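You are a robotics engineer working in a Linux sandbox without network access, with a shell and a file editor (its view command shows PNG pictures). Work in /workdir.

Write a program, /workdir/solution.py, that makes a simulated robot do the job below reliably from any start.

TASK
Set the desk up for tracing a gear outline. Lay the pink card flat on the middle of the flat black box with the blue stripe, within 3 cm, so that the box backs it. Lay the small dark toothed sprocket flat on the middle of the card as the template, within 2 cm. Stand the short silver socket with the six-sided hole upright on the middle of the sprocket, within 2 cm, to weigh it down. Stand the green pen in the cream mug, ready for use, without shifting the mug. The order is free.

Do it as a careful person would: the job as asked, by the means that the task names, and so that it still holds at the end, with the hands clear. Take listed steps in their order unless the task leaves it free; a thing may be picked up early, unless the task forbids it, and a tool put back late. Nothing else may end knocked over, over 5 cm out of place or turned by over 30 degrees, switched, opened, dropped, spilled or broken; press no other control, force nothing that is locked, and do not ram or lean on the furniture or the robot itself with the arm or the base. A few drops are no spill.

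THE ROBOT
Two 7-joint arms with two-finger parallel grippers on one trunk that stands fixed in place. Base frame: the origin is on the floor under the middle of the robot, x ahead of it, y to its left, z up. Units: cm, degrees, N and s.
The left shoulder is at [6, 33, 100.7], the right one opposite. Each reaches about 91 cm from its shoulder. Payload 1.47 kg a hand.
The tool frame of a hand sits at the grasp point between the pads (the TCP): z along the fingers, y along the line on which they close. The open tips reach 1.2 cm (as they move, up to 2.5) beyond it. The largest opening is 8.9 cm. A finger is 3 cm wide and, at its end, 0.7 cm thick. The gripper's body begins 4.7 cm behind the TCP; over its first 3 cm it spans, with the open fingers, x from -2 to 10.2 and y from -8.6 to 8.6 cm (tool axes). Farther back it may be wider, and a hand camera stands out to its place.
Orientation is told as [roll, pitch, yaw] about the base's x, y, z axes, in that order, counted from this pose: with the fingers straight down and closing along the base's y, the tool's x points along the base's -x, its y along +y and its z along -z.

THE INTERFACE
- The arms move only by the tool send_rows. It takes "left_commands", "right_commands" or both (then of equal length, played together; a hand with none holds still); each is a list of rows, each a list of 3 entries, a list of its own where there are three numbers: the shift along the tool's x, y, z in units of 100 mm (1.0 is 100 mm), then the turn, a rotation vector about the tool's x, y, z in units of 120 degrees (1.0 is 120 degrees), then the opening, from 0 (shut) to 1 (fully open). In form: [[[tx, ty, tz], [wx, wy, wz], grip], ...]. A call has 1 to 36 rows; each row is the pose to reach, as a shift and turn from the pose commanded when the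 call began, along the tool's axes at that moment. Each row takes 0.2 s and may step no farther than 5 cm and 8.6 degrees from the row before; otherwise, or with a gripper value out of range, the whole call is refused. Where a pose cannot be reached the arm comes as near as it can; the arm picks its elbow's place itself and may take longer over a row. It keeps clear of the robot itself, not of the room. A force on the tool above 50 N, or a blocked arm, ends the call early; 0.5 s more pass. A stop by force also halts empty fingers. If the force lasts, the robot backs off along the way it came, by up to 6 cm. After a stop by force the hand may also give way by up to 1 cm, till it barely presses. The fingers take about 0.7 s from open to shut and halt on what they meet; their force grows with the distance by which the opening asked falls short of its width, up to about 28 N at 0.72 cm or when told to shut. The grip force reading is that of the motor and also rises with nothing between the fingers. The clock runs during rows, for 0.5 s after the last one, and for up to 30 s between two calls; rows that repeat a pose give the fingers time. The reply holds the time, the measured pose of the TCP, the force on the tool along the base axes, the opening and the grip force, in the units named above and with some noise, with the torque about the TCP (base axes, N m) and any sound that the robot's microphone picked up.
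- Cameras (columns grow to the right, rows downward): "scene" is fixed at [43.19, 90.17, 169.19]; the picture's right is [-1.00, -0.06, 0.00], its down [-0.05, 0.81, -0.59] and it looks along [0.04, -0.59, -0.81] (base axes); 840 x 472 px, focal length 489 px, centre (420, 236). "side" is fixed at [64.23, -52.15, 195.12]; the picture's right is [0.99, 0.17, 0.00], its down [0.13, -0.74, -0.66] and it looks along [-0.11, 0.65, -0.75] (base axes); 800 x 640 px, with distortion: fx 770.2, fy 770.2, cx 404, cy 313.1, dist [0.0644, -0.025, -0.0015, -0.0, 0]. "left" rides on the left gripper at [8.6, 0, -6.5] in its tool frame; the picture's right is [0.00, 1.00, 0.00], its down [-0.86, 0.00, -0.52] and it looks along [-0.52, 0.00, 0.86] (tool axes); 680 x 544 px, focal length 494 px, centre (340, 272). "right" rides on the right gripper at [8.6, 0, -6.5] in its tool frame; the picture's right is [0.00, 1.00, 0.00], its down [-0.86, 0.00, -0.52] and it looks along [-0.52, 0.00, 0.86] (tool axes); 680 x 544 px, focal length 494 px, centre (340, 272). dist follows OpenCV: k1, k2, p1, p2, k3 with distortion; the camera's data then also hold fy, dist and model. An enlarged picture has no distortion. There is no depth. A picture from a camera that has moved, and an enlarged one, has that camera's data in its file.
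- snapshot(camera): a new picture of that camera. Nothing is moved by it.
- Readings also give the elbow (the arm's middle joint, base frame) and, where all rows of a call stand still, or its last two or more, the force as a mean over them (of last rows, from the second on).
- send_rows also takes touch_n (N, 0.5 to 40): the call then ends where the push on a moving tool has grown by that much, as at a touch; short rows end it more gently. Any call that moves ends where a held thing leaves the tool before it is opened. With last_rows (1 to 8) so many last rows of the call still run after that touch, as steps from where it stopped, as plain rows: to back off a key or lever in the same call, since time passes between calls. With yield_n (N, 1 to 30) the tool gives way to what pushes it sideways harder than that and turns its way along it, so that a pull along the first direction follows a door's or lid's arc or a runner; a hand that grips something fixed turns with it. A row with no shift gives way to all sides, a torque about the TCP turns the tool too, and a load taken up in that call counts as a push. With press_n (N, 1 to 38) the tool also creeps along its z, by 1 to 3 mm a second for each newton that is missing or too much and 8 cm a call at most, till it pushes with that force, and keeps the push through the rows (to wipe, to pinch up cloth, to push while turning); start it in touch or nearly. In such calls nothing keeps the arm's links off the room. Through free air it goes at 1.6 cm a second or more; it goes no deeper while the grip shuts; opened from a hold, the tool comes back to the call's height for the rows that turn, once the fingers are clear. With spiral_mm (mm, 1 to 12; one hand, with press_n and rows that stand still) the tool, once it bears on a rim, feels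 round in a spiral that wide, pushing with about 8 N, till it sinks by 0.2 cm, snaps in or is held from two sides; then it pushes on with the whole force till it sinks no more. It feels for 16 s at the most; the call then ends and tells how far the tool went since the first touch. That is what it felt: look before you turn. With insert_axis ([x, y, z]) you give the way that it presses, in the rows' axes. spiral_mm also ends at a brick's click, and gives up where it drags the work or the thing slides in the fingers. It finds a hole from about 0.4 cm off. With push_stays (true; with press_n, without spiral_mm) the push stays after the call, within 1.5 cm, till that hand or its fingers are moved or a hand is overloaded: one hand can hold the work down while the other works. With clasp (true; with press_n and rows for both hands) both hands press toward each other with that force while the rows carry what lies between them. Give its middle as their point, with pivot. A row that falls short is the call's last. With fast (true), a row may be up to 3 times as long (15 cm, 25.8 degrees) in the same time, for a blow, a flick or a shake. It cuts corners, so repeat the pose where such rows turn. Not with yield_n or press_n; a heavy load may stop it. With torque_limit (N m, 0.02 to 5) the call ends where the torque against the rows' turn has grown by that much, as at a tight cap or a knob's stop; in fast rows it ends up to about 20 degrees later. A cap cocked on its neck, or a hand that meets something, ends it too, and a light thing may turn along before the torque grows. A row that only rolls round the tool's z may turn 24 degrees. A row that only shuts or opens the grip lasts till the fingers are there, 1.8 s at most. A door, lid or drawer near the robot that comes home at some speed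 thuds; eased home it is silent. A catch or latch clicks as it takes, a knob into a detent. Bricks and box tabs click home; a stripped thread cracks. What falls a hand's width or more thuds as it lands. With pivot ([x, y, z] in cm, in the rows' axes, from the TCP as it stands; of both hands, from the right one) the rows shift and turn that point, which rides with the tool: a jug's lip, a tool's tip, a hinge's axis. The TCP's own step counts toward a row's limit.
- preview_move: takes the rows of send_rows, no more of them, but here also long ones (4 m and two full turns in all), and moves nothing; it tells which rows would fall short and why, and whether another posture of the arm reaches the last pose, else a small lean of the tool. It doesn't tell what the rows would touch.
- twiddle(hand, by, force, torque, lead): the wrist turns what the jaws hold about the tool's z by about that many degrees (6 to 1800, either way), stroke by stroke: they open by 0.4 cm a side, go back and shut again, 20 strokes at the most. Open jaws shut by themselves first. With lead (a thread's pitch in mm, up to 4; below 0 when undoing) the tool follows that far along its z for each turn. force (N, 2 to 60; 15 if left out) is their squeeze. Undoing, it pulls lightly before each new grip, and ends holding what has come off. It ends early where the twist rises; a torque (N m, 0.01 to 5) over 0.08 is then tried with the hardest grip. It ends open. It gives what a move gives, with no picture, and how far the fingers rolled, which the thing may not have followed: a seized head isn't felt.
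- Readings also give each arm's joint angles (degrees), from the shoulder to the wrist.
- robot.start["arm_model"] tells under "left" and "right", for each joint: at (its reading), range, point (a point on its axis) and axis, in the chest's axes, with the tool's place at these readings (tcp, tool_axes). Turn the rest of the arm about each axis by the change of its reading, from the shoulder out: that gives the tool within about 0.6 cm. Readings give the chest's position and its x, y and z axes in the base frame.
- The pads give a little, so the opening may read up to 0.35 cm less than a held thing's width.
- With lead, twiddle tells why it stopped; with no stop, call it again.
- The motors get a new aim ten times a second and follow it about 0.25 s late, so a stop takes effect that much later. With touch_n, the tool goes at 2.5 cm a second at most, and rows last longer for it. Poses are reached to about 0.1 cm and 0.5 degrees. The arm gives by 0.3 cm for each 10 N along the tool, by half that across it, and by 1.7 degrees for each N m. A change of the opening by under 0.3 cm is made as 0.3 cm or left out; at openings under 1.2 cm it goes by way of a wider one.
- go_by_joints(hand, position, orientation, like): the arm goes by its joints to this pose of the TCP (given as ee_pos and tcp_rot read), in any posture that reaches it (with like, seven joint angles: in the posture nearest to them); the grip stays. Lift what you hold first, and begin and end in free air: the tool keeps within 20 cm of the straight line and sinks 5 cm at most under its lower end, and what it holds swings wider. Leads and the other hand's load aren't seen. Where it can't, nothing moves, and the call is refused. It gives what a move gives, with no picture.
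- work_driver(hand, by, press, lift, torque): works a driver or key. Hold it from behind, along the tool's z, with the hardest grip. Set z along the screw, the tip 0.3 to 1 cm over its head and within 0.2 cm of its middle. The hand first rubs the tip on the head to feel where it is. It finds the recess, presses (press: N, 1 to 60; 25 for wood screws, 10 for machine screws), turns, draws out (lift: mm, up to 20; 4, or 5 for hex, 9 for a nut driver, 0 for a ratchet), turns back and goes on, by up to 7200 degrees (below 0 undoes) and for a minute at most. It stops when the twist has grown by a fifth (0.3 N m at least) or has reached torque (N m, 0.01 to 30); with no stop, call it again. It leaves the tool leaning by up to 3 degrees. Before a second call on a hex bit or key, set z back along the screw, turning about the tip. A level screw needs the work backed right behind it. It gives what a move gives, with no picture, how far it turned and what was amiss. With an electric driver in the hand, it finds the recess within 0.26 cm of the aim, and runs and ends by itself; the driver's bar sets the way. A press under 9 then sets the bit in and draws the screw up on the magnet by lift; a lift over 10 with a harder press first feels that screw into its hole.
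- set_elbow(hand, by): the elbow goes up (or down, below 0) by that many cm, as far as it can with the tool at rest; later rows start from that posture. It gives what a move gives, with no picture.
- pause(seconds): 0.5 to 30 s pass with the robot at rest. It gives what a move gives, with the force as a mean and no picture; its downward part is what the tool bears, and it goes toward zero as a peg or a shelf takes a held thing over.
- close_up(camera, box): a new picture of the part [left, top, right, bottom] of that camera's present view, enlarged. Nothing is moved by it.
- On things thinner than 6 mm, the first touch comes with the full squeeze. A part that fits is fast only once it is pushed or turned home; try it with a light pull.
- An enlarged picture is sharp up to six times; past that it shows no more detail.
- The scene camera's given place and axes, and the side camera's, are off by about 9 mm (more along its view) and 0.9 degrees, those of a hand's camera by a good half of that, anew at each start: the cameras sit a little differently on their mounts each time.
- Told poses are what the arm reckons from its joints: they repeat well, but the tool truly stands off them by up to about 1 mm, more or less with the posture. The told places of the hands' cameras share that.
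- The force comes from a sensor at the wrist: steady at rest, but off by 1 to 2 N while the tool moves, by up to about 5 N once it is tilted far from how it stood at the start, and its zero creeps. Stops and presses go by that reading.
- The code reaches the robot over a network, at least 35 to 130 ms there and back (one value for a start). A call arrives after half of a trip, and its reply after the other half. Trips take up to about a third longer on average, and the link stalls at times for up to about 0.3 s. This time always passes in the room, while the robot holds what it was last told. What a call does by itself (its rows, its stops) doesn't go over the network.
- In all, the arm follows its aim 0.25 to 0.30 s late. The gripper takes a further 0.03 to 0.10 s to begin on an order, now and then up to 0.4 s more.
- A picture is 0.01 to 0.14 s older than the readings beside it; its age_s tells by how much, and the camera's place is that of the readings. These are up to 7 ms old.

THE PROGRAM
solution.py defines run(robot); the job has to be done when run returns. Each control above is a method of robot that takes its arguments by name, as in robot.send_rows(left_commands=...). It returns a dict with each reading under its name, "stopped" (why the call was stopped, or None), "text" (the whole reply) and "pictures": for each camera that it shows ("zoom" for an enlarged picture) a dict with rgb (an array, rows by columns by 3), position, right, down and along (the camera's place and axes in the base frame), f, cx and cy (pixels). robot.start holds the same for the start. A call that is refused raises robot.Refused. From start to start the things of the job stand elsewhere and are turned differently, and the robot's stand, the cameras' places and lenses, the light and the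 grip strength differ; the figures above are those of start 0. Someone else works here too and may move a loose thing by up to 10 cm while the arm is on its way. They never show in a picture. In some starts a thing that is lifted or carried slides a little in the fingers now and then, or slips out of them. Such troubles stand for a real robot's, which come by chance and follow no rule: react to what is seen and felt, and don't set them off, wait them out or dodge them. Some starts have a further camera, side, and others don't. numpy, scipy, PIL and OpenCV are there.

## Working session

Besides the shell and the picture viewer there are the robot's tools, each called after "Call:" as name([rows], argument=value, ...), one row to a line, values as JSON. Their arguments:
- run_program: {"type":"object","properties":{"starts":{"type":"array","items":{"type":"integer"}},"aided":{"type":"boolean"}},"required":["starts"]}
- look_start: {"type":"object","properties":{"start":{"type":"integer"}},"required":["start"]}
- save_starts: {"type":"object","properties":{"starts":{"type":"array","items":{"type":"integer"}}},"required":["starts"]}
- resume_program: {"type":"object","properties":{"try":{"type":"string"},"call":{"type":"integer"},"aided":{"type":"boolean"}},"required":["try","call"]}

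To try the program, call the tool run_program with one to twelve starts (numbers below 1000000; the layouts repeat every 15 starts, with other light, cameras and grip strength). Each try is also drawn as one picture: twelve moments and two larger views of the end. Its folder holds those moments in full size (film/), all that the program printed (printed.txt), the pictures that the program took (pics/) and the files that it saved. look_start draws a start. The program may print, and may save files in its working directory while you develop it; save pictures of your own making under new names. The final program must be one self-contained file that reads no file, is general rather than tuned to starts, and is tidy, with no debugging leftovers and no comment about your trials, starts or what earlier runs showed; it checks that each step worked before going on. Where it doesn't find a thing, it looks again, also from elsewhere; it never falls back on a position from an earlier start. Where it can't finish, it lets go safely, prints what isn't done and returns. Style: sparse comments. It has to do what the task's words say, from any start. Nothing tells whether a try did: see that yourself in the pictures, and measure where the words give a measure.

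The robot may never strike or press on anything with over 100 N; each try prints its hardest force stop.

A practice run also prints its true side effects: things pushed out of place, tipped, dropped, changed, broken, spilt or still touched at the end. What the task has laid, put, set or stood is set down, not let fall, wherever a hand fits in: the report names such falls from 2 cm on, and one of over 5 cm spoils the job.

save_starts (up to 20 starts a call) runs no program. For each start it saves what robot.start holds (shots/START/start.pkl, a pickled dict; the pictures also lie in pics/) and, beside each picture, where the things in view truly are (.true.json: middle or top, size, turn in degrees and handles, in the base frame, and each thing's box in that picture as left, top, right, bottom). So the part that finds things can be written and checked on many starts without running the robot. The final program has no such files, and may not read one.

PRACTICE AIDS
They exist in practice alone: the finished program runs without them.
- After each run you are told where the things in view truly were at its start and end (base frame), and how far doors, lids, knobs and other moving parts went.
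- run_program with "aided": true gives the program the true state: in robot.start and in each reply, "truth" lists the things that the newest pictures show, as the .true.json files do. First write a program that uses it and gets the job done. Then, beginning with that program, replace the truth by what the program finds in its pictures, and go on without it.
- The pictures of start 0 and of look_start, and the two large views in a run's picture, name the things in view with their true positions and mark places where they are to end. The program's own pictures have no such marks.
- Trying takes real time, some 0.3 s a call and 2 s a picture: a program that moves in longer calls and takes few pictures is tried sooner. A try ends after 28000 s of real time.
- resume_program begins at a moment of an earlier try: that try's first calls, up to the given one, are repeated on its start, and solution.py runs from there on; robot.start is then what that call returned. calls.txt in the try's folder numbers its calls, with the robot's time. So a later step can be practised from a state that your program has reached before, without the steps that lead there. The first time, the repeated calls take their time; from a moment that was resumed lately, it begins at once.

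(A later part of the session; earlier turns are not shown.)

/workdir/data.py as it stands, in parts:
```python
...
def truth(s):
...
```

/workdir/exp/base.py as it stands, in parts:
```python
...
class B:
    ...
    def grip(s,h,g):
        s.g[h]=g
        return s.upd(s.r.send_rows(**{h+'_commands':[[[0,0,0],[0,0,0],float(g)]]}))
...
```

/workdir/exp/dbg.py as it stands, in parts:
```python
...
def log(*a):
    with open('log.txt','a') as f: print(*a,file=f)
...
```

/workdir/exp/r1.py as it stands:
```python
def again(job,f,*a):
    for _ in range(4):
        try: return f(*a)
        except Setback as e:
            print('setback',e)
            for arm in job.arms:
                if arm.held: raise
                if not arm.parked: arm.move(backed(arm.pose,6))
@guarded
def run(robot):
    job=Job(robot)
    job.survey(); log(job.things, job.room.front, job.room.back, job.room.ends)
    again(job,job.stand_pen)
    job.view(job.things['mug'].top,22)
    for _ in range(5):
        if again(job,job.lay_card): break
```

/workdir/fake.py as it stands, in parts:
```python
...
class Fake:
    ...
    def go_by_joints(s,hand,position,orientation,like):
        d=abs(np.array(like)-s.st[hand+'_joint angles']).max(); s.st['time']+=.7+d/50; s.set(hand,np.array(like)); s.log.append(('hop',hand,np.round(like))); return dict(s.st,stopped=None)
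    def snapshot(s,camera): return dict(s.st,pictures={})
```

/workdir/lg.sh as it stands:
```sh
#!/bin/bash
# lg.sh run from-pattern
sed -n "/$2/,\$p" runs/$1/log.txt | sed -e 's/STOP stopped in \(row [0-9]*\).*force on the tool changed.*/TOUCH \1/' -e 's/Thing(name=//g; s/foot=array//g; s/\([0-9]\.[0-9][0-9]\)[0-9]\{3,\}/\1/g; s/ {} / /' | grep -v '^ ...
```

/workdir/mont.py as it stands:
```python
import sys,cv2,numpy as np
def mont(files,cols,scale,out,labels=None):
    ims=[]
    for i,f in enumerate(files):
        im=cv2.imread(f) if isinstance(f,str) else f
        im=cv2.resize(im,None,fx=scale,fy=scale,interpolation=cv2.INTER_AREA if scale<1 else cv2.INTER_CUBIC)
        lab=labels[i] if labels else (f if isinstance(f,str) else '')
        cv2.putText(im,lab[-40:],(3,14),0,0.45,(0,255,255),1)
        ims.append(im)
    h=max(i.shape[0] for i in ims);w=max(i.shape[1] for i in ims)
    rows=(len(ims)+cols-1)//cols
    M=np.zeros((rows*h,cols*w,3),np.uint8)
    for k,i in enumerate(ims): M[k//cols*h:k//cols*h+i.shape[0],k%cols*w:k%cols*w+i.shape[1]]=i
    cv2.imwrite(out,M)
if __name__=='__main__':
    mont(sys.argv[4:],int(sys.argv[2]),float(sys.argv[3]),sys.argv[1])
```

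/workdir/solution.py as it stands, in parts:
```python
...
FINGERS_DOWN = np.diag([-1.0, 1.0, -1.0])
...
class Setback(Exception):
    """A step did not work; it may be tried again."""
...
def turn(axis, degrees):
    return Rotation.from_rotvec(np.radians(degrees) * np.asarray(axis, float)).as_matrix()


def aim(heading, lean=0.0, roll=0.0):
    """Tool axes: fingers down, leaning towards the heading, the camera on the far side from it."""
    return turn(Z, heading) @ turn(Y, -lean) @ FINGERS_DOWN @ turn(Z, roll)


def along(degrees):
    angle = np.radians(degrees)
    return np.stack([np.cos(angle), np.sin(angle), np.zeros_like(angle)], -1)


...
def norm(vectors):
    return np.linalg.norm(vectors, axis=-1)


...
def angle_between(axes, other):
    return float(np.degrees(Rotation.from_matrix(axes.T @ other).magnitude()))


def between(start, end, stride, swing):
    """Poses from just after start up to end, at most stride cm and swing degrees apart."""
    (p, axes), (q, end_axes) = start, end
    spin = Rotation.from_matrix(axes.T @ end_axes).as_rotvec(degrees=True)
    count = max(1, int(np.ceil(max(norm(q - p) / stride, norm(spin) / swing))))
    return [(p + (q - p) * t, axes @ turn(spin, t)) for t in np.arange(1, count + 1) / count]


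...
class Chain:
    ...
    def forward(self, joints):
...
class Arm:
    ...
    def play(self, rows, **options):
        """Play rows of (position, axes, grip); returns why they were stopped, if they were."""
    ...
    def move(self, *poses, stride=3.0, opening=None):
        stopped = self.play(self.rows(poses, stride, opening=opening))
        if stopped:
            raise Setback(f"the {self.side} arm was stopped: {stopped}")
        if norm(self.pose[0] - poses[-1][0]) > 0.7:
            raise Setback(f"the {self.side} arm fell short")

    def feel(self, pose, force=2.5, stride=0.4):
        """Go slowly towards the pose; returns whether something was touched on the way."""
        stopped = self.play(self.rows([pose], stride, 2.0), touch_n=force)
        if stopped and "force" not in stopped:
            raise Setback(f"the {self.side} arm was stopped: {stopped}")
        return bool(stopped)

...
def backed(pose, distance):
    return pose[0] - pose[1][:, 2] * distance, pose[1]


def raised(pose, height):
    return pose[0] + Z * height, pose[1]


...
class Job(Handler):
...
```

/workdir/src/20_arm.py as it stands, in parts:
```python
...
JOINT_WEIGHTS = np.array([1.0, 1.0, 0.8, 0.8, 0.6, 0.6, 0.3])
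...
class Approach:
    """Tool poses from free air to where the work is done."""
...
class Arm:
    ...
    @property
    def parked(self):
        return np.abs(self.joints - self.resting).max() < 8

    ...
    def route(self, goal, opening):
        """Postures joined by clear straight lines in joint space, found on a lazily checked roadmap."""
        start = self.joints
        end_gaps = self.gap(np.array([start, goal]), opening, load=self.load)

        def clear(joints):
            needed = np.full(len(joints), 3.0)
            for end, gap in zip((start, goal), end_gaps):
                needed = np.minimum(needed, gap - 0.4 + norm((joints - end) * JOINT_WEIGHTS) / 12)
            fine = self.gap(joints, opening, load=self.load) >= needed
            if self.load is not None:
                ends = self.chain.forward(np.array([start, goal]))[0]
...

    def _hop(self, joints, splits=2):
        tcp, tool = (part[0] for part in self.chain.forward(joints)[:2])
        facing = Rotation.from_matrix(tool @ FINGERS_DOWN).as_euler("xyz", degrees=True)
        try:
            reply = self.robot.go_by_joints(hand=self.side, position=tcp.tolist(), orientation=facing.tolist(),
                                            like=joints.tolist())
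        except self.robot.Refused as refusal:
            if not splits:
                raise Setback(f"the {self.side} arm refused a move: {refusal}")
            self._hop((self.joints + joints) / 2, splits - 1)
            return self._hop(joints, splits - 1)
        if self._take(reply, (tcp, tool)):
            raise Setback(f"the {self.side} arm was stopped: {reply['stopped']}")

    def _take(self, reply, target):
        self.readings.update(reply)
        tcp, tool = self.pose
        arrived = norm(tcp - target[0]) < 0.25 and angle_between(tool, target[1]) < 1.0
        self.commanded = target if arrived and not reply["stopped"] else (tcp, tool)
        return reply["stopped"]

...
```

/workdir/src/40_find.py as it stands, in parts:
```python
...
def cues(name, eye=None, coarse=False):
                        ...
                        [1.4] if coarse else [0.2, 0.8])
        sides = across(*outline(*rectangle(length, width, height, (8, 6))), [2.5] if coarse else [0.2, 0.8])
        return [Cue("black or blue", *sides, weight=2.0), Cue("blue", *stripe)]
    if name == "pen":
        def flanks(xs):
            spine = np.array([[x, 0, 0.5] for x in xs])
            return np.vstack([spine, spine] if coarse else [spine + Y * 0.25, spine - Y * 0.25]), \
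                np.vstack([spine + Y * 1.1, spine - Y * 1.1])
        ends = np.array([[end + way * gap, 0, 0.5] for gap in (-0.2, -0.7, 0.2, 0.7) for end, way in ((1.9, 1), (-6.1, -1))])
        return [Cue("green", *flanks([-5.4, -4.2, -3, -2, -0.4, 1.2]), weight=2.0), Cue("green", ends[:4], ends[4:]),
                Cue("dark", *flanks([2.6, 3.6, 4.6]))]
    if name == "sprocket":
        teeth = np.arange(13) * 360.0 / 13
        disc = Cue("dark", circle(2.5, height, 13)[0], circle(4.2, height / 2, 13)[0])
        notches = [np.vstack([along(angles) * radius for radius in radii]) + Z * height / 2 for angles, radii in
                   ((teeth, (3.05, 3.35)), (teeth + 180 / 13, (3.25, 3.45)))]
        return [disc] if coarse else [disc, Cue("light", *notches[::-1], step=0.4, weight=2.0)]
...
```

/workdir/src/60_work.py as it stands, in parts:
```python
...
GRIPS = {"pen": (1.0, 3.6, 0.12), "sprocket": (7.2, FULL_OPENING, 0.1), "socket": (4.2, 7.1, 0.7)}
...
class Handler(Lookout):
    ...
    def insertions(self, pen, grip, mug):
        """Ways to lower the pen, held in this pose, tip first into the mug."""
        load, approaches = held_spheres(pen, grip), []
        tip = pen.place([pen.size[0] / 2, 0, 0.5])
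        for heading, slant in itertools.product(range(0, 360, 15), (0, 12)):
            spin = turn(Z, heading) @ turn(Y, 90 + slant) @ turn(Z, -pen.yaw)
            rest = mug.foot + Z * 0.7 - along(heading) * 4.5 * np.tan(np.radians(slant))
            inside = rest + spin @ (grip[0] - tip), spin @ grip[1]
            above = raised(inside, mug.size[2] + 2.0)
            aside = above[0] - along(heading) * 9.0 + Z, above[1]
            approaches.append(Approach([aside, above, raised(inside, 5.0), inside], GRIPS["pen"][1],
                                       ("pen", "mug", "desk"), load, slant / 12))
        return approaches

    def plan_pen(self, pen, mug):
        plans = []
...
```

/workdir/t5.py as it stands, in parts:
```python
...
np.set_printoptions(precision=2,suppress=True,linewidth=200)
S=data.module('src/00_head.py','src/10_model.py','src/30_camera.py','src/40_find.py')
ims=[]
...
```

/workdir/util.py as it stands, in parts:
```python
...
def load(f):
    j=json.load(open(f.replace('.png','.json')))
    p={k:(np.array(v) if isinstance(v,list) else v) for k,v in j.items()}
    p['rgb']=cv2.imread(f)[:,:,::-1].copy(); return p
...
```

View /workdir/v/a.png

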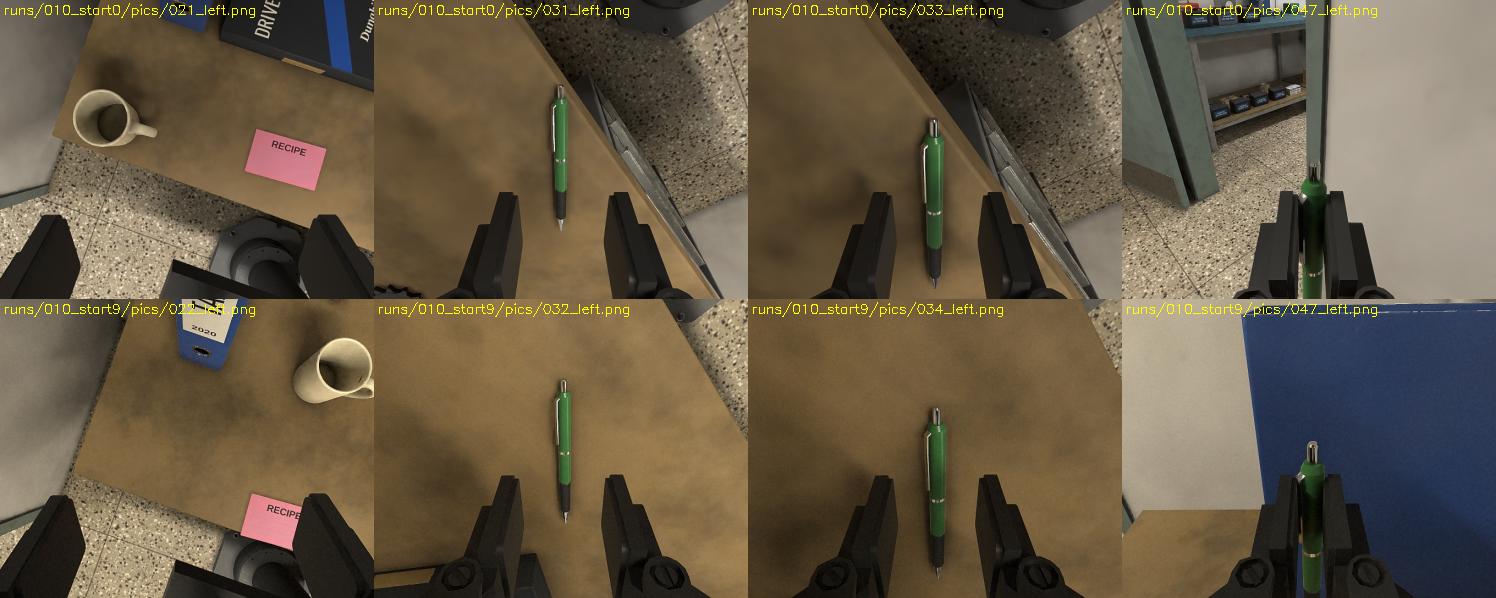

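```bash
cd /workdir && cat > ed.py <<'E'
def sub(f,a,b):
    f='/workdir/src/'+f if '/' not in f else f
    s=open(f).read(); assert s.count(a)==1,(f,a,s.count(a)); open(f,'w').write(s.replace(a,b))
def cut(f,a,b,new):
    "replace from the start of a up to the start of b"
    f='/workdir/src/'+f if '/' not in f else f
    s=open(f).read(); assert s.count(a)==1,(f,a,s.count(a)); i=s.index(a); j=s.index(b,i+1) if b else len(s); open(f,'w').write(s[:i]+new+s[j:])
E
python3 - <<'E'
from ed import *
cut('60_work.py','''        for heading, slant in itertools.product(range(0, 360, 15), (0, 12)):''','''        return approaches

    def plan_pen''','''
        def pose(tip_at, heading, slant):
            spin = turn(Z, heading + 180) @ turn(Y, 90 - slant) @ turn(Z, -pen.yaw)
            return tip_at + spin @ (grip[0] - tip), spin @ grip[1]

        for heading, slant in itertools.product(range(0, 360, 15), (0, 12)):
            inside = pose(mug.foot + Z * 0.7 - along(heading) * 4.5 * np.tan(np.radians(slant)), heading, slant)
            # Pitched down on the way, so that the fingers do not hide the mug.
            aside = pose(mug.top + Z * 3.5 - along(heading) * 16.0, heading, 42 - angle_between(grip[1], aim(pen.yaw)))
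            above = raised(inside, mug.size[2] + 2.0)
            approaches.append(Approach([*between(aside, above, 20, 20)[:-1], above, raised(inside, 5.0), inside][0:0]
                                       + [aside, above, raised(inside, 5.0), inside], GRIPS["pen"][1],
                                       ("pen", "mug", "desk"), load, (12 - slant) / 12))
''')
sub('60_work.py','''[*between(aside, above, 20, 20)[:-1], above, raised(inside, 5.0), inside][0:0]
                                       + [aside''','[aside')
sub('40_find.py',"[[end + way * gap, 0, 0.5] for gap","[[end + way * gap, 0, 0.85] for gap")
cut('20_arm.py','''            start = self.joints
            count = int(np.ceil(np.abs((waypoint''','''    def park''','''            self._hop(waypoint)

''')
cut('20_arm.py','''    def _hop(self''','''    def _take''','''    def _hop(self, goal):
        """Go by the joints, in steps small enough for the arm to take the straight way."""
        start = self.joints
        way, tools = self.chain.forward(np.linspace(start, goal, 9))[:2]
        size = np.abs((goal - start) * JOINT_WEIGHTS).max()
        sag = min(way[0, 2], way[-1, 2]) - way[:, 2].min()
        if size < 60 and sag < 2.5 and norm(way - np.linspace(way[0], way[-1], 9)).max() < 9:
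            facing = Rotation.from_matrix(tools[-1] @ FINGERS_DOWN).as_euler("xyz", degrees=True)
            try:
                reply = self.robot.go_by_joints(hand=self.side, position=way[-1].tolist(),
                                                orientation=facing.tolist(), like=goal.tolist())
            except self.robot.Refused as refusal:
                if size < 10:
                    raise Setback(f"the {self.side} arm refused a move: {refusal}")
            else:
                if self._take(reply, (way[-1], tools[-1])):
                    raise Setback(f"the {self.side} arm was stopped: {reply['stopped']}")
                return
        self._hop((start + goal) / 2)
        self._hop(goal)

''')
E
cat src/*.py exp/dbg.py exp/r1.py > solution.py
```

```text
(no output)
```

Call:
run_program(starts=[0,9], aided=true)

```text
start 0: the program ran to its end; ended at 140 s after 81 calls; force stops 0; side effects: job card is still touched; job card doesn't lie flat; picture: runs/011_start0/film.png
truly, at the start (base frame, cm): index card middle [44.9, 35.1, 82.1], turned -86.0 degrees; drive belt box middle [67.9, 38.4, 84.0], turned 1.0 degrees; thirteen-tooth sprocket middle [66.8, 3.9, 82.3], turned -155.0 degrees; socket middle [83.3, 29.1, 83.8], turned 174.0 degrees; pen middle [39.1, -1.5, 82.5], turned 55.0 degrees; mug middle [41.1, 62.9, 86.7], turned -86.0 degrees
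truly, at the end (base frame, cm): index card middle [68.8, 37.7, 91.5], turned -77.0 degrees; drive belt box middle [67.9, 38.4, 84.0], turned 1.0 degrees; thirteen-tooth sprocket middle [66.8, 3.9, 82.3], turned -155.0 degrees; socket middle [83.3, 29.1, 83.8], turned 174.0 degrees; pen middle [40.0, 66.4, 89.3], turned -65.0 degrees; mug middle [41.1, 62.9, 86.7], turned -86.0 degrees; ring binder middle [75.0, 60.0, 97.9], turned -90.0 degrees
truly, parts that move: key cabinet door turns from 0 (shut) to 105 (open) degrees: 0 at the start, 0 to 0 on the way, 0 at the end; desk chest top drawer slides from 0 (shut) to 416 (open) mm: 0 at the start, 0 to 0 on the way, 0 at the end

start 9: the program ran to its end; ended at 61 s after 34 calls; force stops 0; side effects: none; picture: runs/011_start9/film.png
truly, at the start (base frame, cm): index card middle [33.9, 32.2, 82.1], turned -86.0 degrees; drive belt box middle [69.1, 2.2, 84.0], turned 60.0 degrees; thirteen-tooth sprocket middle [82.6, -18.5, 82.3], turned -48.0 degrees; socket middle [76.2, 36.3, 83.8], turned -26.0 degrees; pen middle [42.6, -3.4, 82.5], turned 50.0 degrees; mug middle [59.2, 33.1, 86.7], turned -97.0 degrees
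truly, at the end (base frame, cm): index card middle [33.9, 32.2, 82.1], turned -86.0 degrees; drive belt box middle [69.1, 2.2, 84.0], turned 60.0 degrees; thirteen-tooth sprocket middle [82.6, -18.5, 82.3], turned -48.0 degrees; socket middle [76.2, 36.3, 83.8], turned -26.0 degrees; pen middle [43.0, -4.1, 82.4], turned 53.0 degrees; mug middle [59.2, 33.1, 86.7], turned -97.0 degrees; torch middle [48.0, -41.0, 84.2], turned -90.0 degrees
truly, parts that move: key cabinet door turns from 0 (shut) to 105 (open) degrees: 0 at the start, 0 to 0 on the way, 0 at the end; heater fan turns from 0 (shut) to 360 (open) degrees: 0 at the start, 0 to 0 on the way, 0 at the end
setback the left arm was stopped: stopped in row 3 (left hand): the held thing left the tool; the commanded pose is now the measured one
ENDED BY Setback('the left arm was stopped: stopped in row 3 (left hand): the held thing left the tool; the commanded pose is now the measured one')
```

```bash
cd /workdir && ./lg.sh 011_start9 stand_pen | grep -v snapshot | head -18; ./lg.sh 011_start0 "<< grasp" 230 | sed 's/| box.*| pen/| pen/' ;  python3 mont.py v/a.png 4 0.55 $(ls runs/011_start0/pics/*.png | tail -16)
```

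```text
>> stand_pen
>> plan_pen 'pen', ([42.49, -3.28, 81.96]), yaw=49.0, score=1.0) 'mug', ([59.4 , 34.9 , 81.96]), yaw=260.0, score=0.97)
<< plan_pen 2.1s ('left', 'cost 2.0 z[ 0.  0. -1.] q[12, 14, 41, 107, -10, 63, -74]')
>> grasp 'pen', ([42.49, -3.28, 81.96]), yaw=49.0, score=1.0)
24 t49.4 go_by left 0 [39.51, -6.77, 94.61] [-0.1, 0.1, 49.1] F [-0.2, -0.3, 0.0] op 3.6 0.1 q [14, 13, 38, 108, -9, 62, -75] 
25 t50.1 send_ left 1 [39.51, -6.75, 94.61] [-0.1, 0.1, 49.0] F [0.2, -0.4, -0.1] op 3.6 0.1 q [14, 13, 38, 108, -9, 62, -75] 
<< sight 0.1s 'pen', ([42.74, -2.92, 81.96]), yaw=49.5, score=0.99)
27 t51.5 send_ left 3 [39.75, -6.42, 88.58] [0.0, 0.1, 49.6] F [-0.1, -0.1, -0.1] op 3.6 0.0 q [15, 18, 37, 113, -13, 54, -72] 
<< sight 0.1s 'pen', ([42.65, -2.94, 81.96]), yaw=49.5, score=1.0)
29 t52.9 send_ left 3 [39.63, -6.41, 85.38] [0.1, 0.0, 49.5] F [0.1, -0.1, 0.0] op 3.6 0.2 q [16, 20, 36, 115, -15, 50, -70] 
30 t54.8 send_ left 8 {'touch_n': 2.5} [39.69, -6.44, 84.46] [0.0, 0.1, 49.6] F [0.0, -0.2, 0.8] op 3.6 0.1 q [15, 22, 37, 115, -17, 48, -69] TOUCH row 7
31 t55.6 send_ left 1 [39.7, -6.45, 84.66] [0.0, 0.1, 49.6] F [0.0, -0.1, 0.1] op 3.6 0.0 q [15, 22, 37, 115, -17, 49, -69] 
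32 t58.7 send_ left 12 [39.71, -6.45, 84.66] [0.0, 0.1, 49.6] F [0.1, -0.2, 0.3] op 1.19 17.3 q [15, 22, 37, 115, -17, 49, -69] 
33 t59.7 send_ left 2 [39.67, -6.45, 85.68] [0.0, 0.1, 49.6] F [0.2, -0.3, -0.3] op 1.19 17.6 q [15, 21, 38, 114, -16, 50, -70] 
34 t61.0 send_ left 3 [39.64, -6.47, 91.68] [-0.2, 0.1, 49.5] F [0.0, -0.3, -0.3] op 0.0 22.7 q [13, 15, 40, 111, -11, 58, -73] STOP stopped in row 3 (left hand): the held thing left the tool; the com
!! grasp the left arm was stopped: stopped in row 3 (left hand): the held thing left the tool; the commanded pose is now the measured one
!! stand_pen the left arm was stopped: stopped in row 3 (left hand): the held thing left the tool; the commanded pose is now the measured one
Traceback (most recent call last):
<< grasp 0.4s 
34 t63.8 go_by left 0 [51.5, 24.12, 95.66] [-23.7, -3.0, 174.2] F [0.1, -0.4, -0.6] op 1.01 17.8 q [5, 6, 17, 112, -25, 73, 25] 
35 t66.4 go_by left 0 [45.75, 56.13, 105.13] [0.3, 47.9, -59.8] F [0.4, -0.6, -0.8] op 1.01 18.0 q [2, 5, -10, 106, -43, 90, 120] 
36 snapshot left card [44.9, 35.1, 82.1] y-86.0 t0 | pen [46.3, 55.0, 100.7] y-60.0 t59 | mug [41.1, 62.9, 86.7] y-86.0
<< sight 0.1s 'mug', ([40.85, 64.74, 81.93]), yaw=270.0, score=0.71)
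37 t68.2 send_ left 5 [41.18, 64.14, 106.01] [-0.2, 78.2, -60.2] F [0.6, -0.5, -1.0] op 1.01 18.2 q [1, 9, -13, 116, -68, 97, 128] 
38 t72.8 send_ left 20 {'touch_n': 2.5} [41.16, 64.09, 96.01] [-0.1, 78.1, -60.1] F [0.4, -0.7, -0.6] op 1.01 18.0 q [0, 19, -13, 119, -66, 90, 139] 
39 t76.1 send_ left 14 {'touch_n': 1.5} [41.13, 64.07, 94.22] [-0.2, 78.1, -60.2] F [0.1, -0.6, -0.3] op 1.01 17.8 q [0, 21, -13, 119, -66, 89, 141] TOUCH row 14
40 snapshot left card [44.9, 35.1, 82.1] y-86.0 t0 | pen [40.5, 65.0, 89.7] y-60.0 t82 | mug [41.1, 62.9, 86.7] y-86.0 
41 t77.9 send_ left 6 [41.14, 64.11, 94.2] [-0.2, 78.1, -60.3] F [0.0, -0.8, -0.4] op 2.96 0.1 q [0, 21, -13, 119, -66, 89, 141] 
42 t80.3 send_ left 9 [41.19, 64.23, 102.51] [-0.3, 78.1, -60.3] F [0.2, -0.5, -0.6] op 2.96 0.0 q [1, 12, -14, 117, -67, 94, 132] 
<< stand_pen 1.8s 
43 t81.9 go_by left 0 [41.48, 64.17, 109.47] [10.6, 43.9, -49.1] F [0.4, -0.9, -0.4] op 2.96 0.0 q [-4, -4, -16, 110, -46, 83, 116] 
44 t83.0 go_by left 0 [42.82, 61.24, 103.43] [0.0, 31.0, -60.1] F [0.1, -0.3, -0.3] op 2.96 0.2 q [-5, -2, -18, 112, -32, 77, 107] 
45 t84.3 send_ left 1 [42.83, 61.24, 103.44] [0.0, 30.9, -60.1] F [0.1, -0.2, -0.3] op 8.87 0.1 q [-5, -2, -18, 112, -32, 77, 107] 
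46 snapshot left card [44.9, 35.1, 82.1] y-86.0 t0 | pen [40.0, 66.4, 89.3] y-65.0 t74 | mug [41.1, 62.9, 86.7] y-86.0 
>> lay_card
>> slide_to_edge 'card', ([44.9 , 35.18, 81.93]), yaw=94.0, score=0.95) 'box', ([67.97, 38.53, 81.93]), yaw=91.66, score=0.95)
>> plan_pinch 'card', ([36.  , 35.18, 81.93]), yaw=94.0, score=0.95) 'box', ([67.97, 38.53, 81.93]), yaw=91.66, score=0.95)
<< plan_pinch 0.9s ('left', 'cost 10.8 z[ 0.5  -0.87 -0.  ] q[-33, 39, -35, 140, 59, 112, 84]')
>> plan_pinch 'card', ([36.  , 41.18, 81.93]), yaw=94.0, score=0.95) 'box', ([67.97, 38.53, 81.93]), yaw=91.66, score=0.95)
<< plan_pinch 0.8s ('left', 'cost 10.2 z[ 0.77 -0.64 -0.  ] q[-39, 41, -42, 145, 66, 115, 81]')
>> plan_pinch 'card', ([36.  , 29.18, 81.93]), yaw=94.0, score=0.95) 'box', ([67.97, 38.53, 81.93]), yaw=91.66, score=0.95)
<< plan_pinch 0.7s ('left', 'cost 10.9 z[ 0.5   0.87 -0.  ] q[58, 34, 13, 138, -52, 101, -92]')
>> slide 'card', ([44.9 , 35.18, 81.93]), yaw=94.0, score=0.95)
47 t90.6 go_by left 0 [46.52, 35.08, 94.63] [0.1, -0.1, 180.0] F [0.0, -0.2, -0.2] op 8.87 0.2 q [7, -11, -9, 132, -2, 59, -2] 
48 t91.8 send_ left 1 [46.53, 35.09, 94.64] [0.1, -0.1, 180.0] F [0.0, -0.3, -0.2] op 3.59 0.1 q [7, -11, -9, 132, -2, 59, -1] 
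49 snapshot left card [44.9, 35.1, 82.1] y-86.0 t0 | pen [40.0, 66.4, 89.3] y-65.0 t74 | mug [41.1, 62.9, 86.7] y-86.0 
<< sight 0.1s 'card', ([44.84, 35.18, 81.93]), yaw=94.5, score=0.92)
50 t93.5 send_ left 4 [46.42, 35.13, 85.39] [0.1, -0.2, -180.0] F [0.1, -0.2, -0.1] op 3.59 0.0 q [7, -2, -10, 140, 0, 43, -3] 
51 t95.2 send_ left 7 {'touch_n': 2.5} [46.43, 35.15, 84.66] [0.1, -0.1, 180.0] F [0.0, -0.2, 0.0] op 3.59 0.0 q [7, -1, -10, 140, 0, 41, -3] TOUCH row 6
52 t100.2 send_ left 22 {'press_n': 4.0} [37.68, 35.17, 84.65] [0.0, 0.2, 180.0] F [0.2, 0.2, 5.9] op 3.59 0.4 q [5, -18, -9, 157, -4, 41, -1] 
53 t101.1 send_ left 2 [37.54, 35.13, 85.36] [0.0, 0.1, 180.0] F [0.1, -0.3, -0.5] op 3.59 0.0 q [5, -20, -9, 157, -4, 42, -1] 
54 t102.5 send_ left 4 [37.64, 35.15, 94.71] [0.0, 0.2, 180.0] F [0.5, -0.4, -0.4] op 3.59 0.0 q [4, -30, -8, 148, -4, 62, 0] 
55 snapshot left card [36.9, 35.1, 82.1] y-86.0 t0 | pen [40.0, 66.4, 89.3] y-65.0 t74 | mug [41.1, 62.9, 86.7] y-86.0 
<< sight 0.1s 'card', ([36.84, 35.18, 81.93]), yaw=94.0, score=1.0)
56 pause {'seconds': 0.6}
57 snapshot left card [36.9, 35.1, 82.1] y-86.0 t0 | pen [40.0, 66.4, 89.3] y-65.0 t74 | mug [41.1, 62.9, 86.7] y-86.0 
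<< sight 0.1s 'card', ([36.84, 35.19, 81.93]), yaw=94.0, score=0.99)
<< slide 0.4s 
<< slide_to_edge 3.5s 
<< lay_card 3.5s 
>> lay_card
>> slide_to_edge 'card', ([36.84, 35.19, 81.93]), yaw=94.0, score=0.99) 'box', ([67.97, 38.53, 81.93]), yaw=91.66, score=0.95)
>> plan_pinch 'card', ([36.  , 35.19, 81.93]), yaw=94.0, score=0.99) 'box', ([67.97, 38.53, 81.93]), yaw=91.66, score=0.95)
<< plan_pinch 0.8s ('left', 'cost 11.1 z[ 0.5  -0.87 -0.  ] q[-58, 33, -12, 141, 52, 99, 92]')
>> plan_pinch 'card', ([36.  , 41.19, 81.93]), yaw=94.0, score=0.99) 'box', ([67.97, 38.53, 81.93]), yaw=91.66, score=0.95)
<< plan_pinch 0.8s ('left', 'cost 10.6 z[ 0.77 -0.64 -0.  ] q[-73, 31, -11, 146, 58, 97, 90]')
>> plan_pinch 'card', ([36.  , 29.19, 81.93]), yaw=94.0, score=0.99) 'box', ([67.97, 38.53, 81.93]), yaw=91.66, score=0.95)
<< plan_pinch 0.8s ('left', 'cost 10.8 z[ 0.5   0.87 -0.  ] q[58, 34, 13, 138, -52, 101, -92]')
>> slide 'card', ([36.84, 35.19, 81.93]), yaw=94.0, score=0.99)
58 t107.8 go_by left 0 [38.44, 35.13, 94.72] [0.0, 0.1, 180.0] F [0.1, -0.2, -0.4] op 3.59 0.0 q [4, -28, -8, 146, -4, 61, 0] 
59 snapshot left card [36.9, 35.1, 82.1] y-86.0 t0 | pen [40.0, 66.4, 89.3] y-65.0 t74 | mug [41.1, 62.9, 86.7] y-86.0 
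<< sight 0.1s 'card', ([36.85, 35.18, 81.93]), yaw=94.5, score=0.95)
60 t109.5 send_ left 4 [38.45, 35.12, 85.36] [0.1, 0.0, 180.0] F [0.1, -0.4, -0.4] op 3.59 0.1 q [4, -18, -9, 155, -4, 42, -1] 
61 t111.1 send_ left 7 {'touch_n': 2.5} [38.44, 35.13, 84.67] [0.0, 0.0, 180.0] F [0.0, -0.2, -0.3] op 3.59 0.1 q [4, -17, -9, 156, -4, 41, -1] TOUCH row 5
62 t113.4 send_ left 8 {'press_n': 4.0} [37.68, 35.17, 84.65] [0.0, 0.2, 180.0] F [-0.2, 0.1, 5.5] op 3.59 0.6 q [4, -18, -9, 157, -4, 41, -1] 
63 t114.3 send_ left 2 [37.57, 35.2, 85.39] [0.1, 0.1, -180.0] F [-0.1, -0.7, 0.0] op 3.59 0.0 q [4, -20, -8, 157, -4, 42, -1] 
64 t115.7 send_ left 4 [37.61, 35.17, 94.64] [0.0, 0.1, 180.0] F [0.2, 0.0, -0.8] op 3.59 0.1 q [4, -30, -7, 148, -4, 62, 0] 
65 snapshot left card [36.2, 35.2, 82.1] y-86.0 t0 | pen [40.0, 66.4, 89.3] y-65.0 t74 | mug [41.1, 62.9, 86.7] y-86.0 
<< sight 0.1s 'card', ([36.19, 35.24, 81.93]), yaw=94.0, score=0.95)
<< slide 0.2s 
<< slide_to_edge 3.3s 
<< lay_card 3.3s 
>> lay_card
>> plan_pinch 'card', ([36.19, 35.24, 81.93]), yaw=94.0, score=0.95) 'box', ([67.97, 38.53, 81.93]), yaw=91.66, score=0.95)
<< plan_pinch 0.8s ('left', 'cost 11.1 z[ 0.5  -0.87 -0.  ] q[-58, 33, -12, 141, 52, 99, 92]')
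66 t119.1 go_by left 0 [24.71, 35.38, 91.35] [-59.6, -40.3, -27.3] F [-0.4, 0.9, -0.8] op 3.59 0.1 q [-29, -6, -21, 149, 30, 98, 66] 
67 t120.6 go_by left 0 [27.08, 41.61, 81.64] [-87.4, -7.4, 26.2] F [-0.7, 0.2, -0.9] op 3.59 0.1 q [-58, 32, -14, 141, 48, 98, 84] 
68 t121.5 go_by left 0 [29.23, 41.74, 82.21] [-89.8, 0.1, 29.7] F [-0.7, 0.3, -1.2] op 3.59 0.1 q [-58, 32, -12, 141, 52, 99, 92] 
69 snapshot left card [36.2, 35.2, 82.1] y-86.0 t0 | pen [40.0, 66.4, 89.3] y-65.0 t74 | mug [41.1, 62.9, 86.7] y-86.0 
70 t124.2 send_ left 10 {'touch_n': 4.0} [31.75, 37.42, 82.17] [-89.8, 0.0, 29.7] F [-0.3, 0.3, -1.0] op 3.59 0.1 q [-54, 30, -8, 147, 59, 95, 91] 
71 snapshot left card [36.2, 35.2, 82.1] y-86.0 t0 | pen [40.0, 66.4, 89.3] y-65.0 t74 | mug [41.1, 62.9, 86.7] y-86.0 
72 t128.1 send_ left 15 [31.75, 37.42, 82.16] [-89.8, 0.0, 29.8] F [-0.4, 0.3, -1.0] op 0.25 24.7 q [-54, 30, -8, 147, 59, 95, 91] 
73 snapshot left card [36.2, 35.2, 82.2] y-86.0 t0 | pen [40.0, 66.4, 89.3] y-65.0 t74 | mug [41.1, 62.9, 86.7] y-86.0 
74 t130.2 send_ left 7 [31.75, 37.36, 91.13] [-90.1, 0.1, 29.8] F [-0.5, 0.3, -1.2] op 0.25 23.8 q [-54, 9, -11, 153, 57, 101, 104] 
75 snapshot left card [36.2, 35.1, 91.2] y-86.0 t0 | pen [40.0, 66.4, 89.3] y-65.0 t74 | mug [41.1, 62.9, 86.7] y-86.0 
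76 t136.3 go_by left 0 [39.14, 38.03, 93.88] [-70.6, -0.1, 26.0] F [-0.6, 0.2, -0.8] op 0.25 24.4 q [-44, -5, -4, 147, 61, 87, 125] 
77 t138.5 go_by left 0 [61.49, 41.48, 100.91] [-57.9, 0.0, 42.8] F [-0.5, 0.0, -0.8] op 0.25 25.0 q [-31, 6, 6, 117, 69, 59, 157] 
78 snapshot left card [65.9, 40.8, 98.7] y-77.0 t32 | pen [40.0, 66.4, 89.3] y-65.0 t74 | mug [41.1, 62.9, 86.7] y-86.0
79 snapshot scene card [65.9, 40.8, 98.7] y-77.0 t32 | pen [40.0, 66.4, 89.3] y-65.0 t74 | mug [41.1, 62.9, 86.7] y-86.
80 t140.0 send_ left 3 [64.39, 38.35, 93.71] [-57.9, -0.1, 42.8] F [-0.7, -0.2, -0.7] op 0.25 24.1 q [-28, 16, 8, 117, 76, 51, 149] 
81 snapshot scene card [68.8, 37.7, 91.5] y-77.0 t32 | pen [40.0, 66.4, 89.3] y-65.0 t74 | mug [41.1, 62.9, 86.7] y-86.
<< lay_card 6.2s 
```

View /workdir/v/a.png

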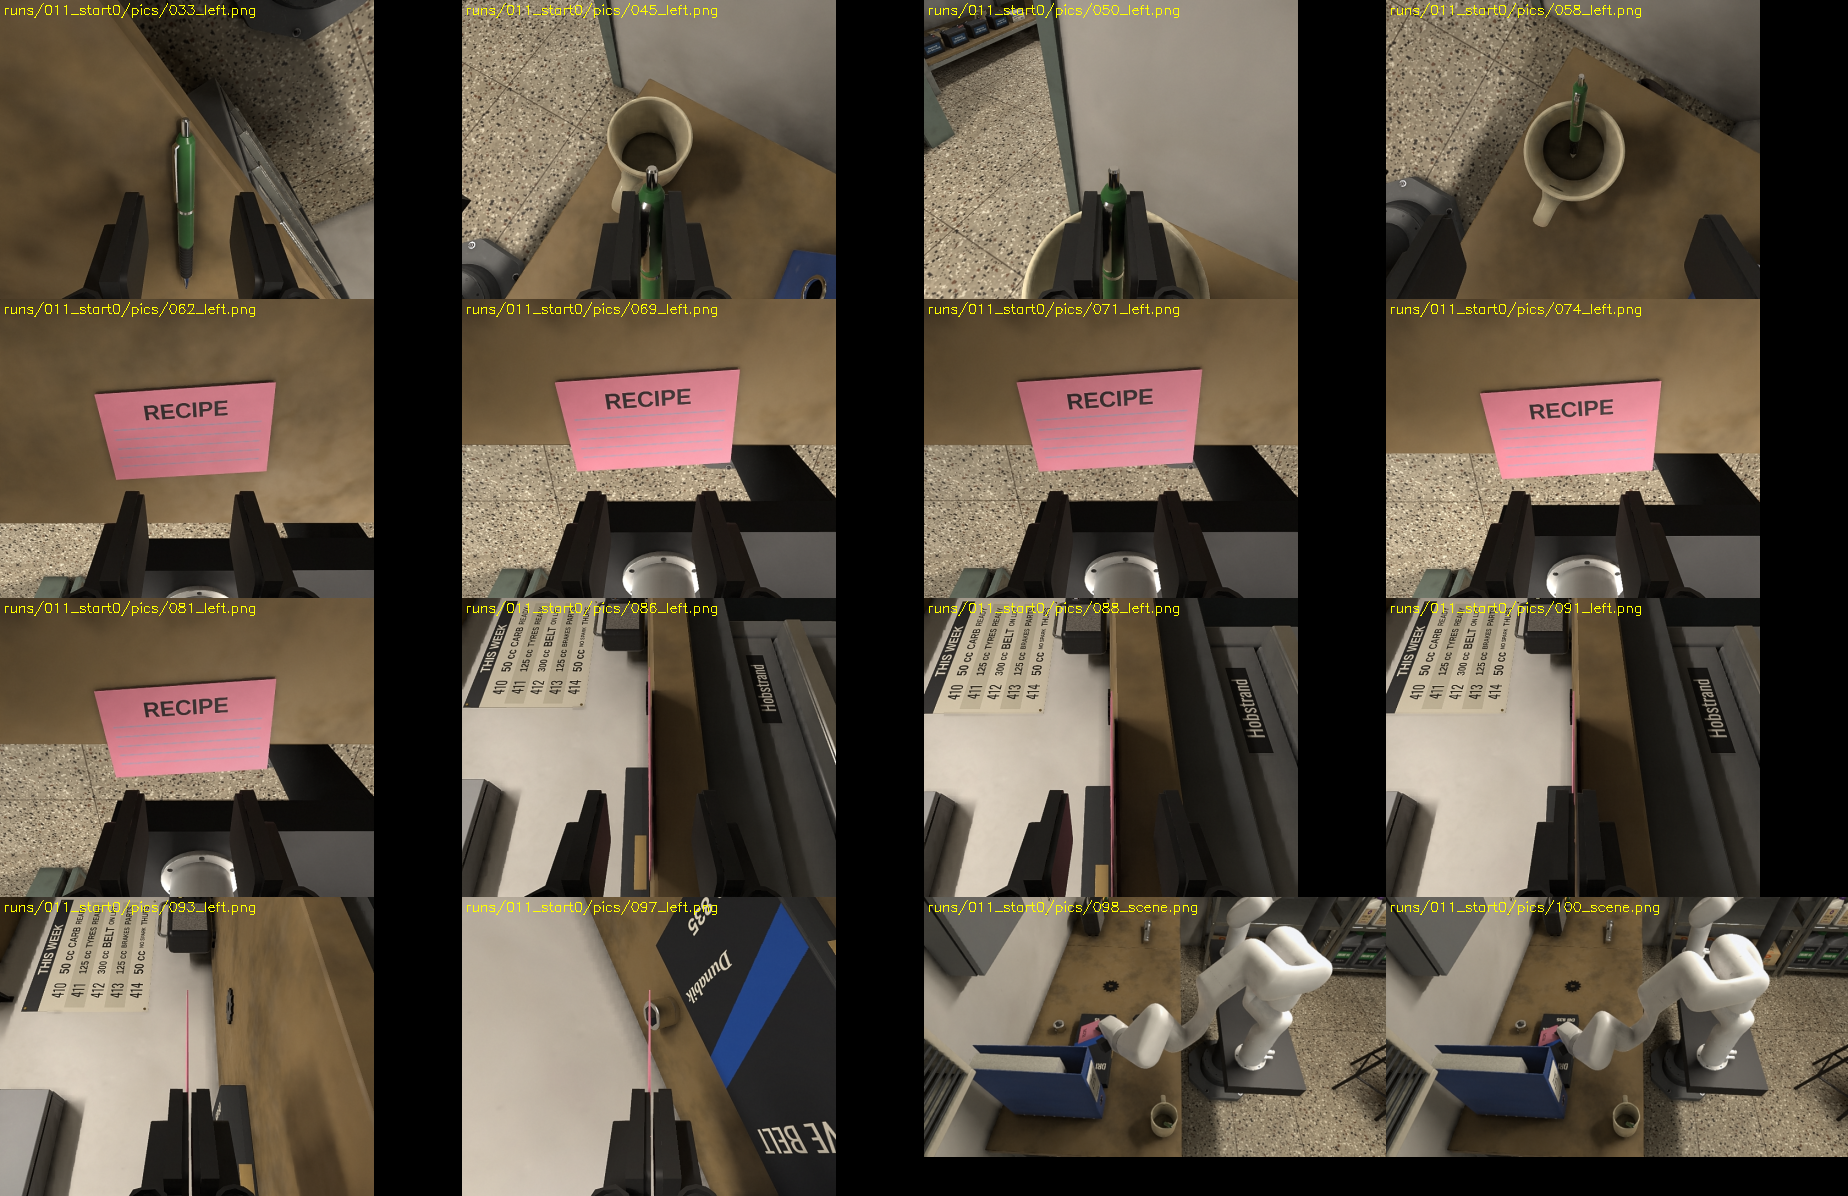

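```bash
cd /workdir && cat > exp/r2.py <<'E'
@guarded
def run(robot):
    import pickle
    st=pickle.load(open('/workdir/shots/0/start.pkl','rb')); log(list(robot.start))
    robot.start={**st,**robot.start}
    job=Job(robot); arm=job.arms[0]; arm.grip=0
    def show(): t=robot.truth['index card']; log('      card',t['centre'],t['yaw'],t['tilt'])
    arm.feel(raised(arm.pose,-2.5),2.0,0.15); show()
    for o in (1.5,3,5,7,8.87):
        arm.play([(*arm.commanded,g) for g in np.linspace(arm.grip,o/8.87,4)[1:]]); show()
    robot.snapshot(camera='left')
    arm.feel(raised(arm.pose,-4),2.0,0.2); show()
    robot.snapshot(camera='left')
    arm.move(raised(arm.pose,0.2))
    d=arm.pose[1][:,2]*[1,1,0]; d/=norm(d)
    for k in range(4):
        arm.move((arm.commanded[0]-d*1.0,arm.commanded[1]),stride=0.5); show()
    robot.snapshot(camera='left')
    arm.move(backed(arm.commanded,8)); show()
    robot.snapshot(camera='left')
E
cat src/*.py exp/dbg.py exp/r2.py > solution.py
```

```text
(no output)
```

Call:
resume_program(try="011_start0", call=80, aided=true)

```text
start 0: the program ran to its end; ended at 160 s after 17 calls; force stops 0; side effects: none; picture: runs/012_start0/film.png
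truly, at the start (base frame, cm): index card middle [44.9, 35.1, 82.1], turned -86.0 degrees; drive belt box middle [67.9, 38.4, 84.0], turned 1.0 degrees; thirteen-tooth sprocket middle [66.8, 3.9, 82.3], turned -155.0 degrees; socket middle [83.3, 29.1, 83.8], turned 174.0 degrees; pen middle [39.1, -1.5, 82.5], turned 55.0 degrees; mug middle [41.1, 62.9, 86.7], turned -86.0 degrees
truly, at the end (base frame, cm): index card middle [69.2, 39.1, 86.1], turned -80.0 degrees; drive belt box middle [67.9, 38.4, 84.0], turned 1.0 degrees; thirteen-tooth sprocket middle [66.8, 3.9, 82.3], turned -155.0 degrees; socket middle [83.3, 29.1, 83.8], turned 174.0 degrees; pen middle [40.0, 66.4, 89.3], turned -65.0 degrees; mug middle [41.1, 62.9, 86.7], turned -86.0 degrees; ring binder middle [75.0, 60.0, 97.9], turned -90.0 degrees
truly, parts that move: key cabinet door turns from 0 (shut) to 105 (open) degrees: 0 at the start, 0 to 0 on the way, 0 at the end; desk chest top drawer slides from 0 (shut) to 416 (open) mm: 0 at the start, 0 to 0 on the way, 0 at the end; desk chest second drawer slides from 0 (shut) to 416 (open) mm: 0 at the start, 0 to 0 on the way, 0 at the end
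```

```bash
cd /workdir && ./lg.sh 012_start0 . 200 | grep -v snapshot;  python3 mont.py v/a.png 4 0.55 $(ls runs/012_start0/pics/*.png | tail -4)
```

```text
['stopped', 'text', 'time', 'left_ee_pos', 'left_tcp_rot', 'left_ft_force', 'left_torque', 'left_opening', 'left_finger_force', 'left_joint angles', 'left_elbow', 'right_ee_pos', 'right_tcp_rot', 'rig
1 t143.5 send_ left 17 {'touch_n': 2.0} [64.39, 38.4, 91.96] [-58.0, -0.1, 42.9] F [-0.4, -0.1, -0.2] op 0.25 24.6 q [-28, 18, 8, 117, 78, 50, 146] TOUCH row 14
      card [68.8, 37.7, 89.8] -77.0 32
2 t145.8 send_ left 3 [64.4, 38.37, 92.0] [-57.9, 0.0, 42.9] F [-0.5, -0.2, -0.7] op 1.48 0.1 q [-27, 18, 8, 117, 78, 50, 146] 
      card [69.0, 38.2, 88.5] -70.0 41
3 t147.2 send_ left 3 [64.49, 38.37, 91.99] [-57.9, 0.0, 42.9] F [-0.5, 0.0, -0.5] op 3.0 0.1 q [-27, 18, 8, 117, 78, 50, 146] 
      card [69.2, 38.5, 88.1] -74.0 33
4 t148.9 send_ left 3 [64.49, 38.37, 91.99] [-57.9, 0.0, 42.9] F [-0.5, 0.1, -0.5] op 5.0 0.0 q [-27, 18, 8, 117, 78, 50, 146] 
      card [69.2, 38.9, 87.5] -78.0 24
5 t150.3 send_ left 3 [64.49, 38.37, 91.99] [-57.9, 0.0, 42.9] F [-0.6, 0.0, -0.5] op 6.99 0.0 q [-27, 18, 8, 117, 78, 50, 146] 
      card [69.2, 39.1, 86.1] -80.0 0
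6 t151.7 send_ left 3 [64.49, 38.37, 91.99] [-57.9, 0.0, 42.9] F [-0.5, 0.1, -0.5] op 8.87 0.0 q [-27, 18, 8, 117, 78, 50, 146] 
      card [69.2, 39.1, 86.1] -80.0 0
8 t153.6 send_ left 20 {'touch_n': 2.0} [64.5, 38.38, 91.14] [-57.9, 0.0, 42.9] F [-0.9, 0.1, -0.3] op 8.87 0.1 q [-27, 19, 8, 117, 78, 50, 145] TOUCH row 6
      card [69.2, 39.1, 86.1] -80.0 0
10 t154.4 send_ left 1 [64.49, 38.24, 91.37] [-57.9, 0.0, 42.8] F [-0.5, -0.3, -0.5] op 8.87 0.2 q [-27, 18, 9, 117, 78, 50, 146] 
11 t155.4 send_ left 2 [63.78, 39.06, 91.36] [-57.9, 0.0, 42.9] F [-0.7, 0.1, -0.8] op 8.87 0.1 q [-28, 18, 8, 118, 78, 51, 145] 
      card [69.2, 39.1, 86.1] -80.0 0
12 t156.4 send_ left 2 [63.11, 39.82, 91.38] [-57.9, 0.0, 42.9] F [-0.7, -0.2, -0.7] op 8.87 0.1 q [-29, 17, 7, 119, 77, 52, 145] 
      card [69.2, 39.1, 86.1] -80.0 0
13 t157.3 send_ left 2 [62.44, 40.53, 91.36] [-57.9, 0.0, 42.9] F [-0.6, -0.2, -0.5] op 8.87 0.1 q [-30, 16, 7, 119, 77, 53, 144] 
      card [69.2, 39.1, 86.1] -80.0 0
14 t158.3 send_ left 2 [61.76, 41.25, 91.37] [-57.9, 0.0, 42.9] F [-0.5, -0.1, -0.5] op 8.87 0.1 q [-30, 16, 6, 120, 76, 54, 144] 
      card [69.2, 39.1, 86.1] -80.0 0
16 t159.6 send_ left 3 [57.14, 46.2, 95.54] [-57.9, 0.0, 42.9] F [-0.4, -0.1, -0.4] op 8.87 0.0 q [-35, 9, 2, 122, 69, 63, 147] 
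      card [69.2, 39.1, 86.1] -80.0 0
```

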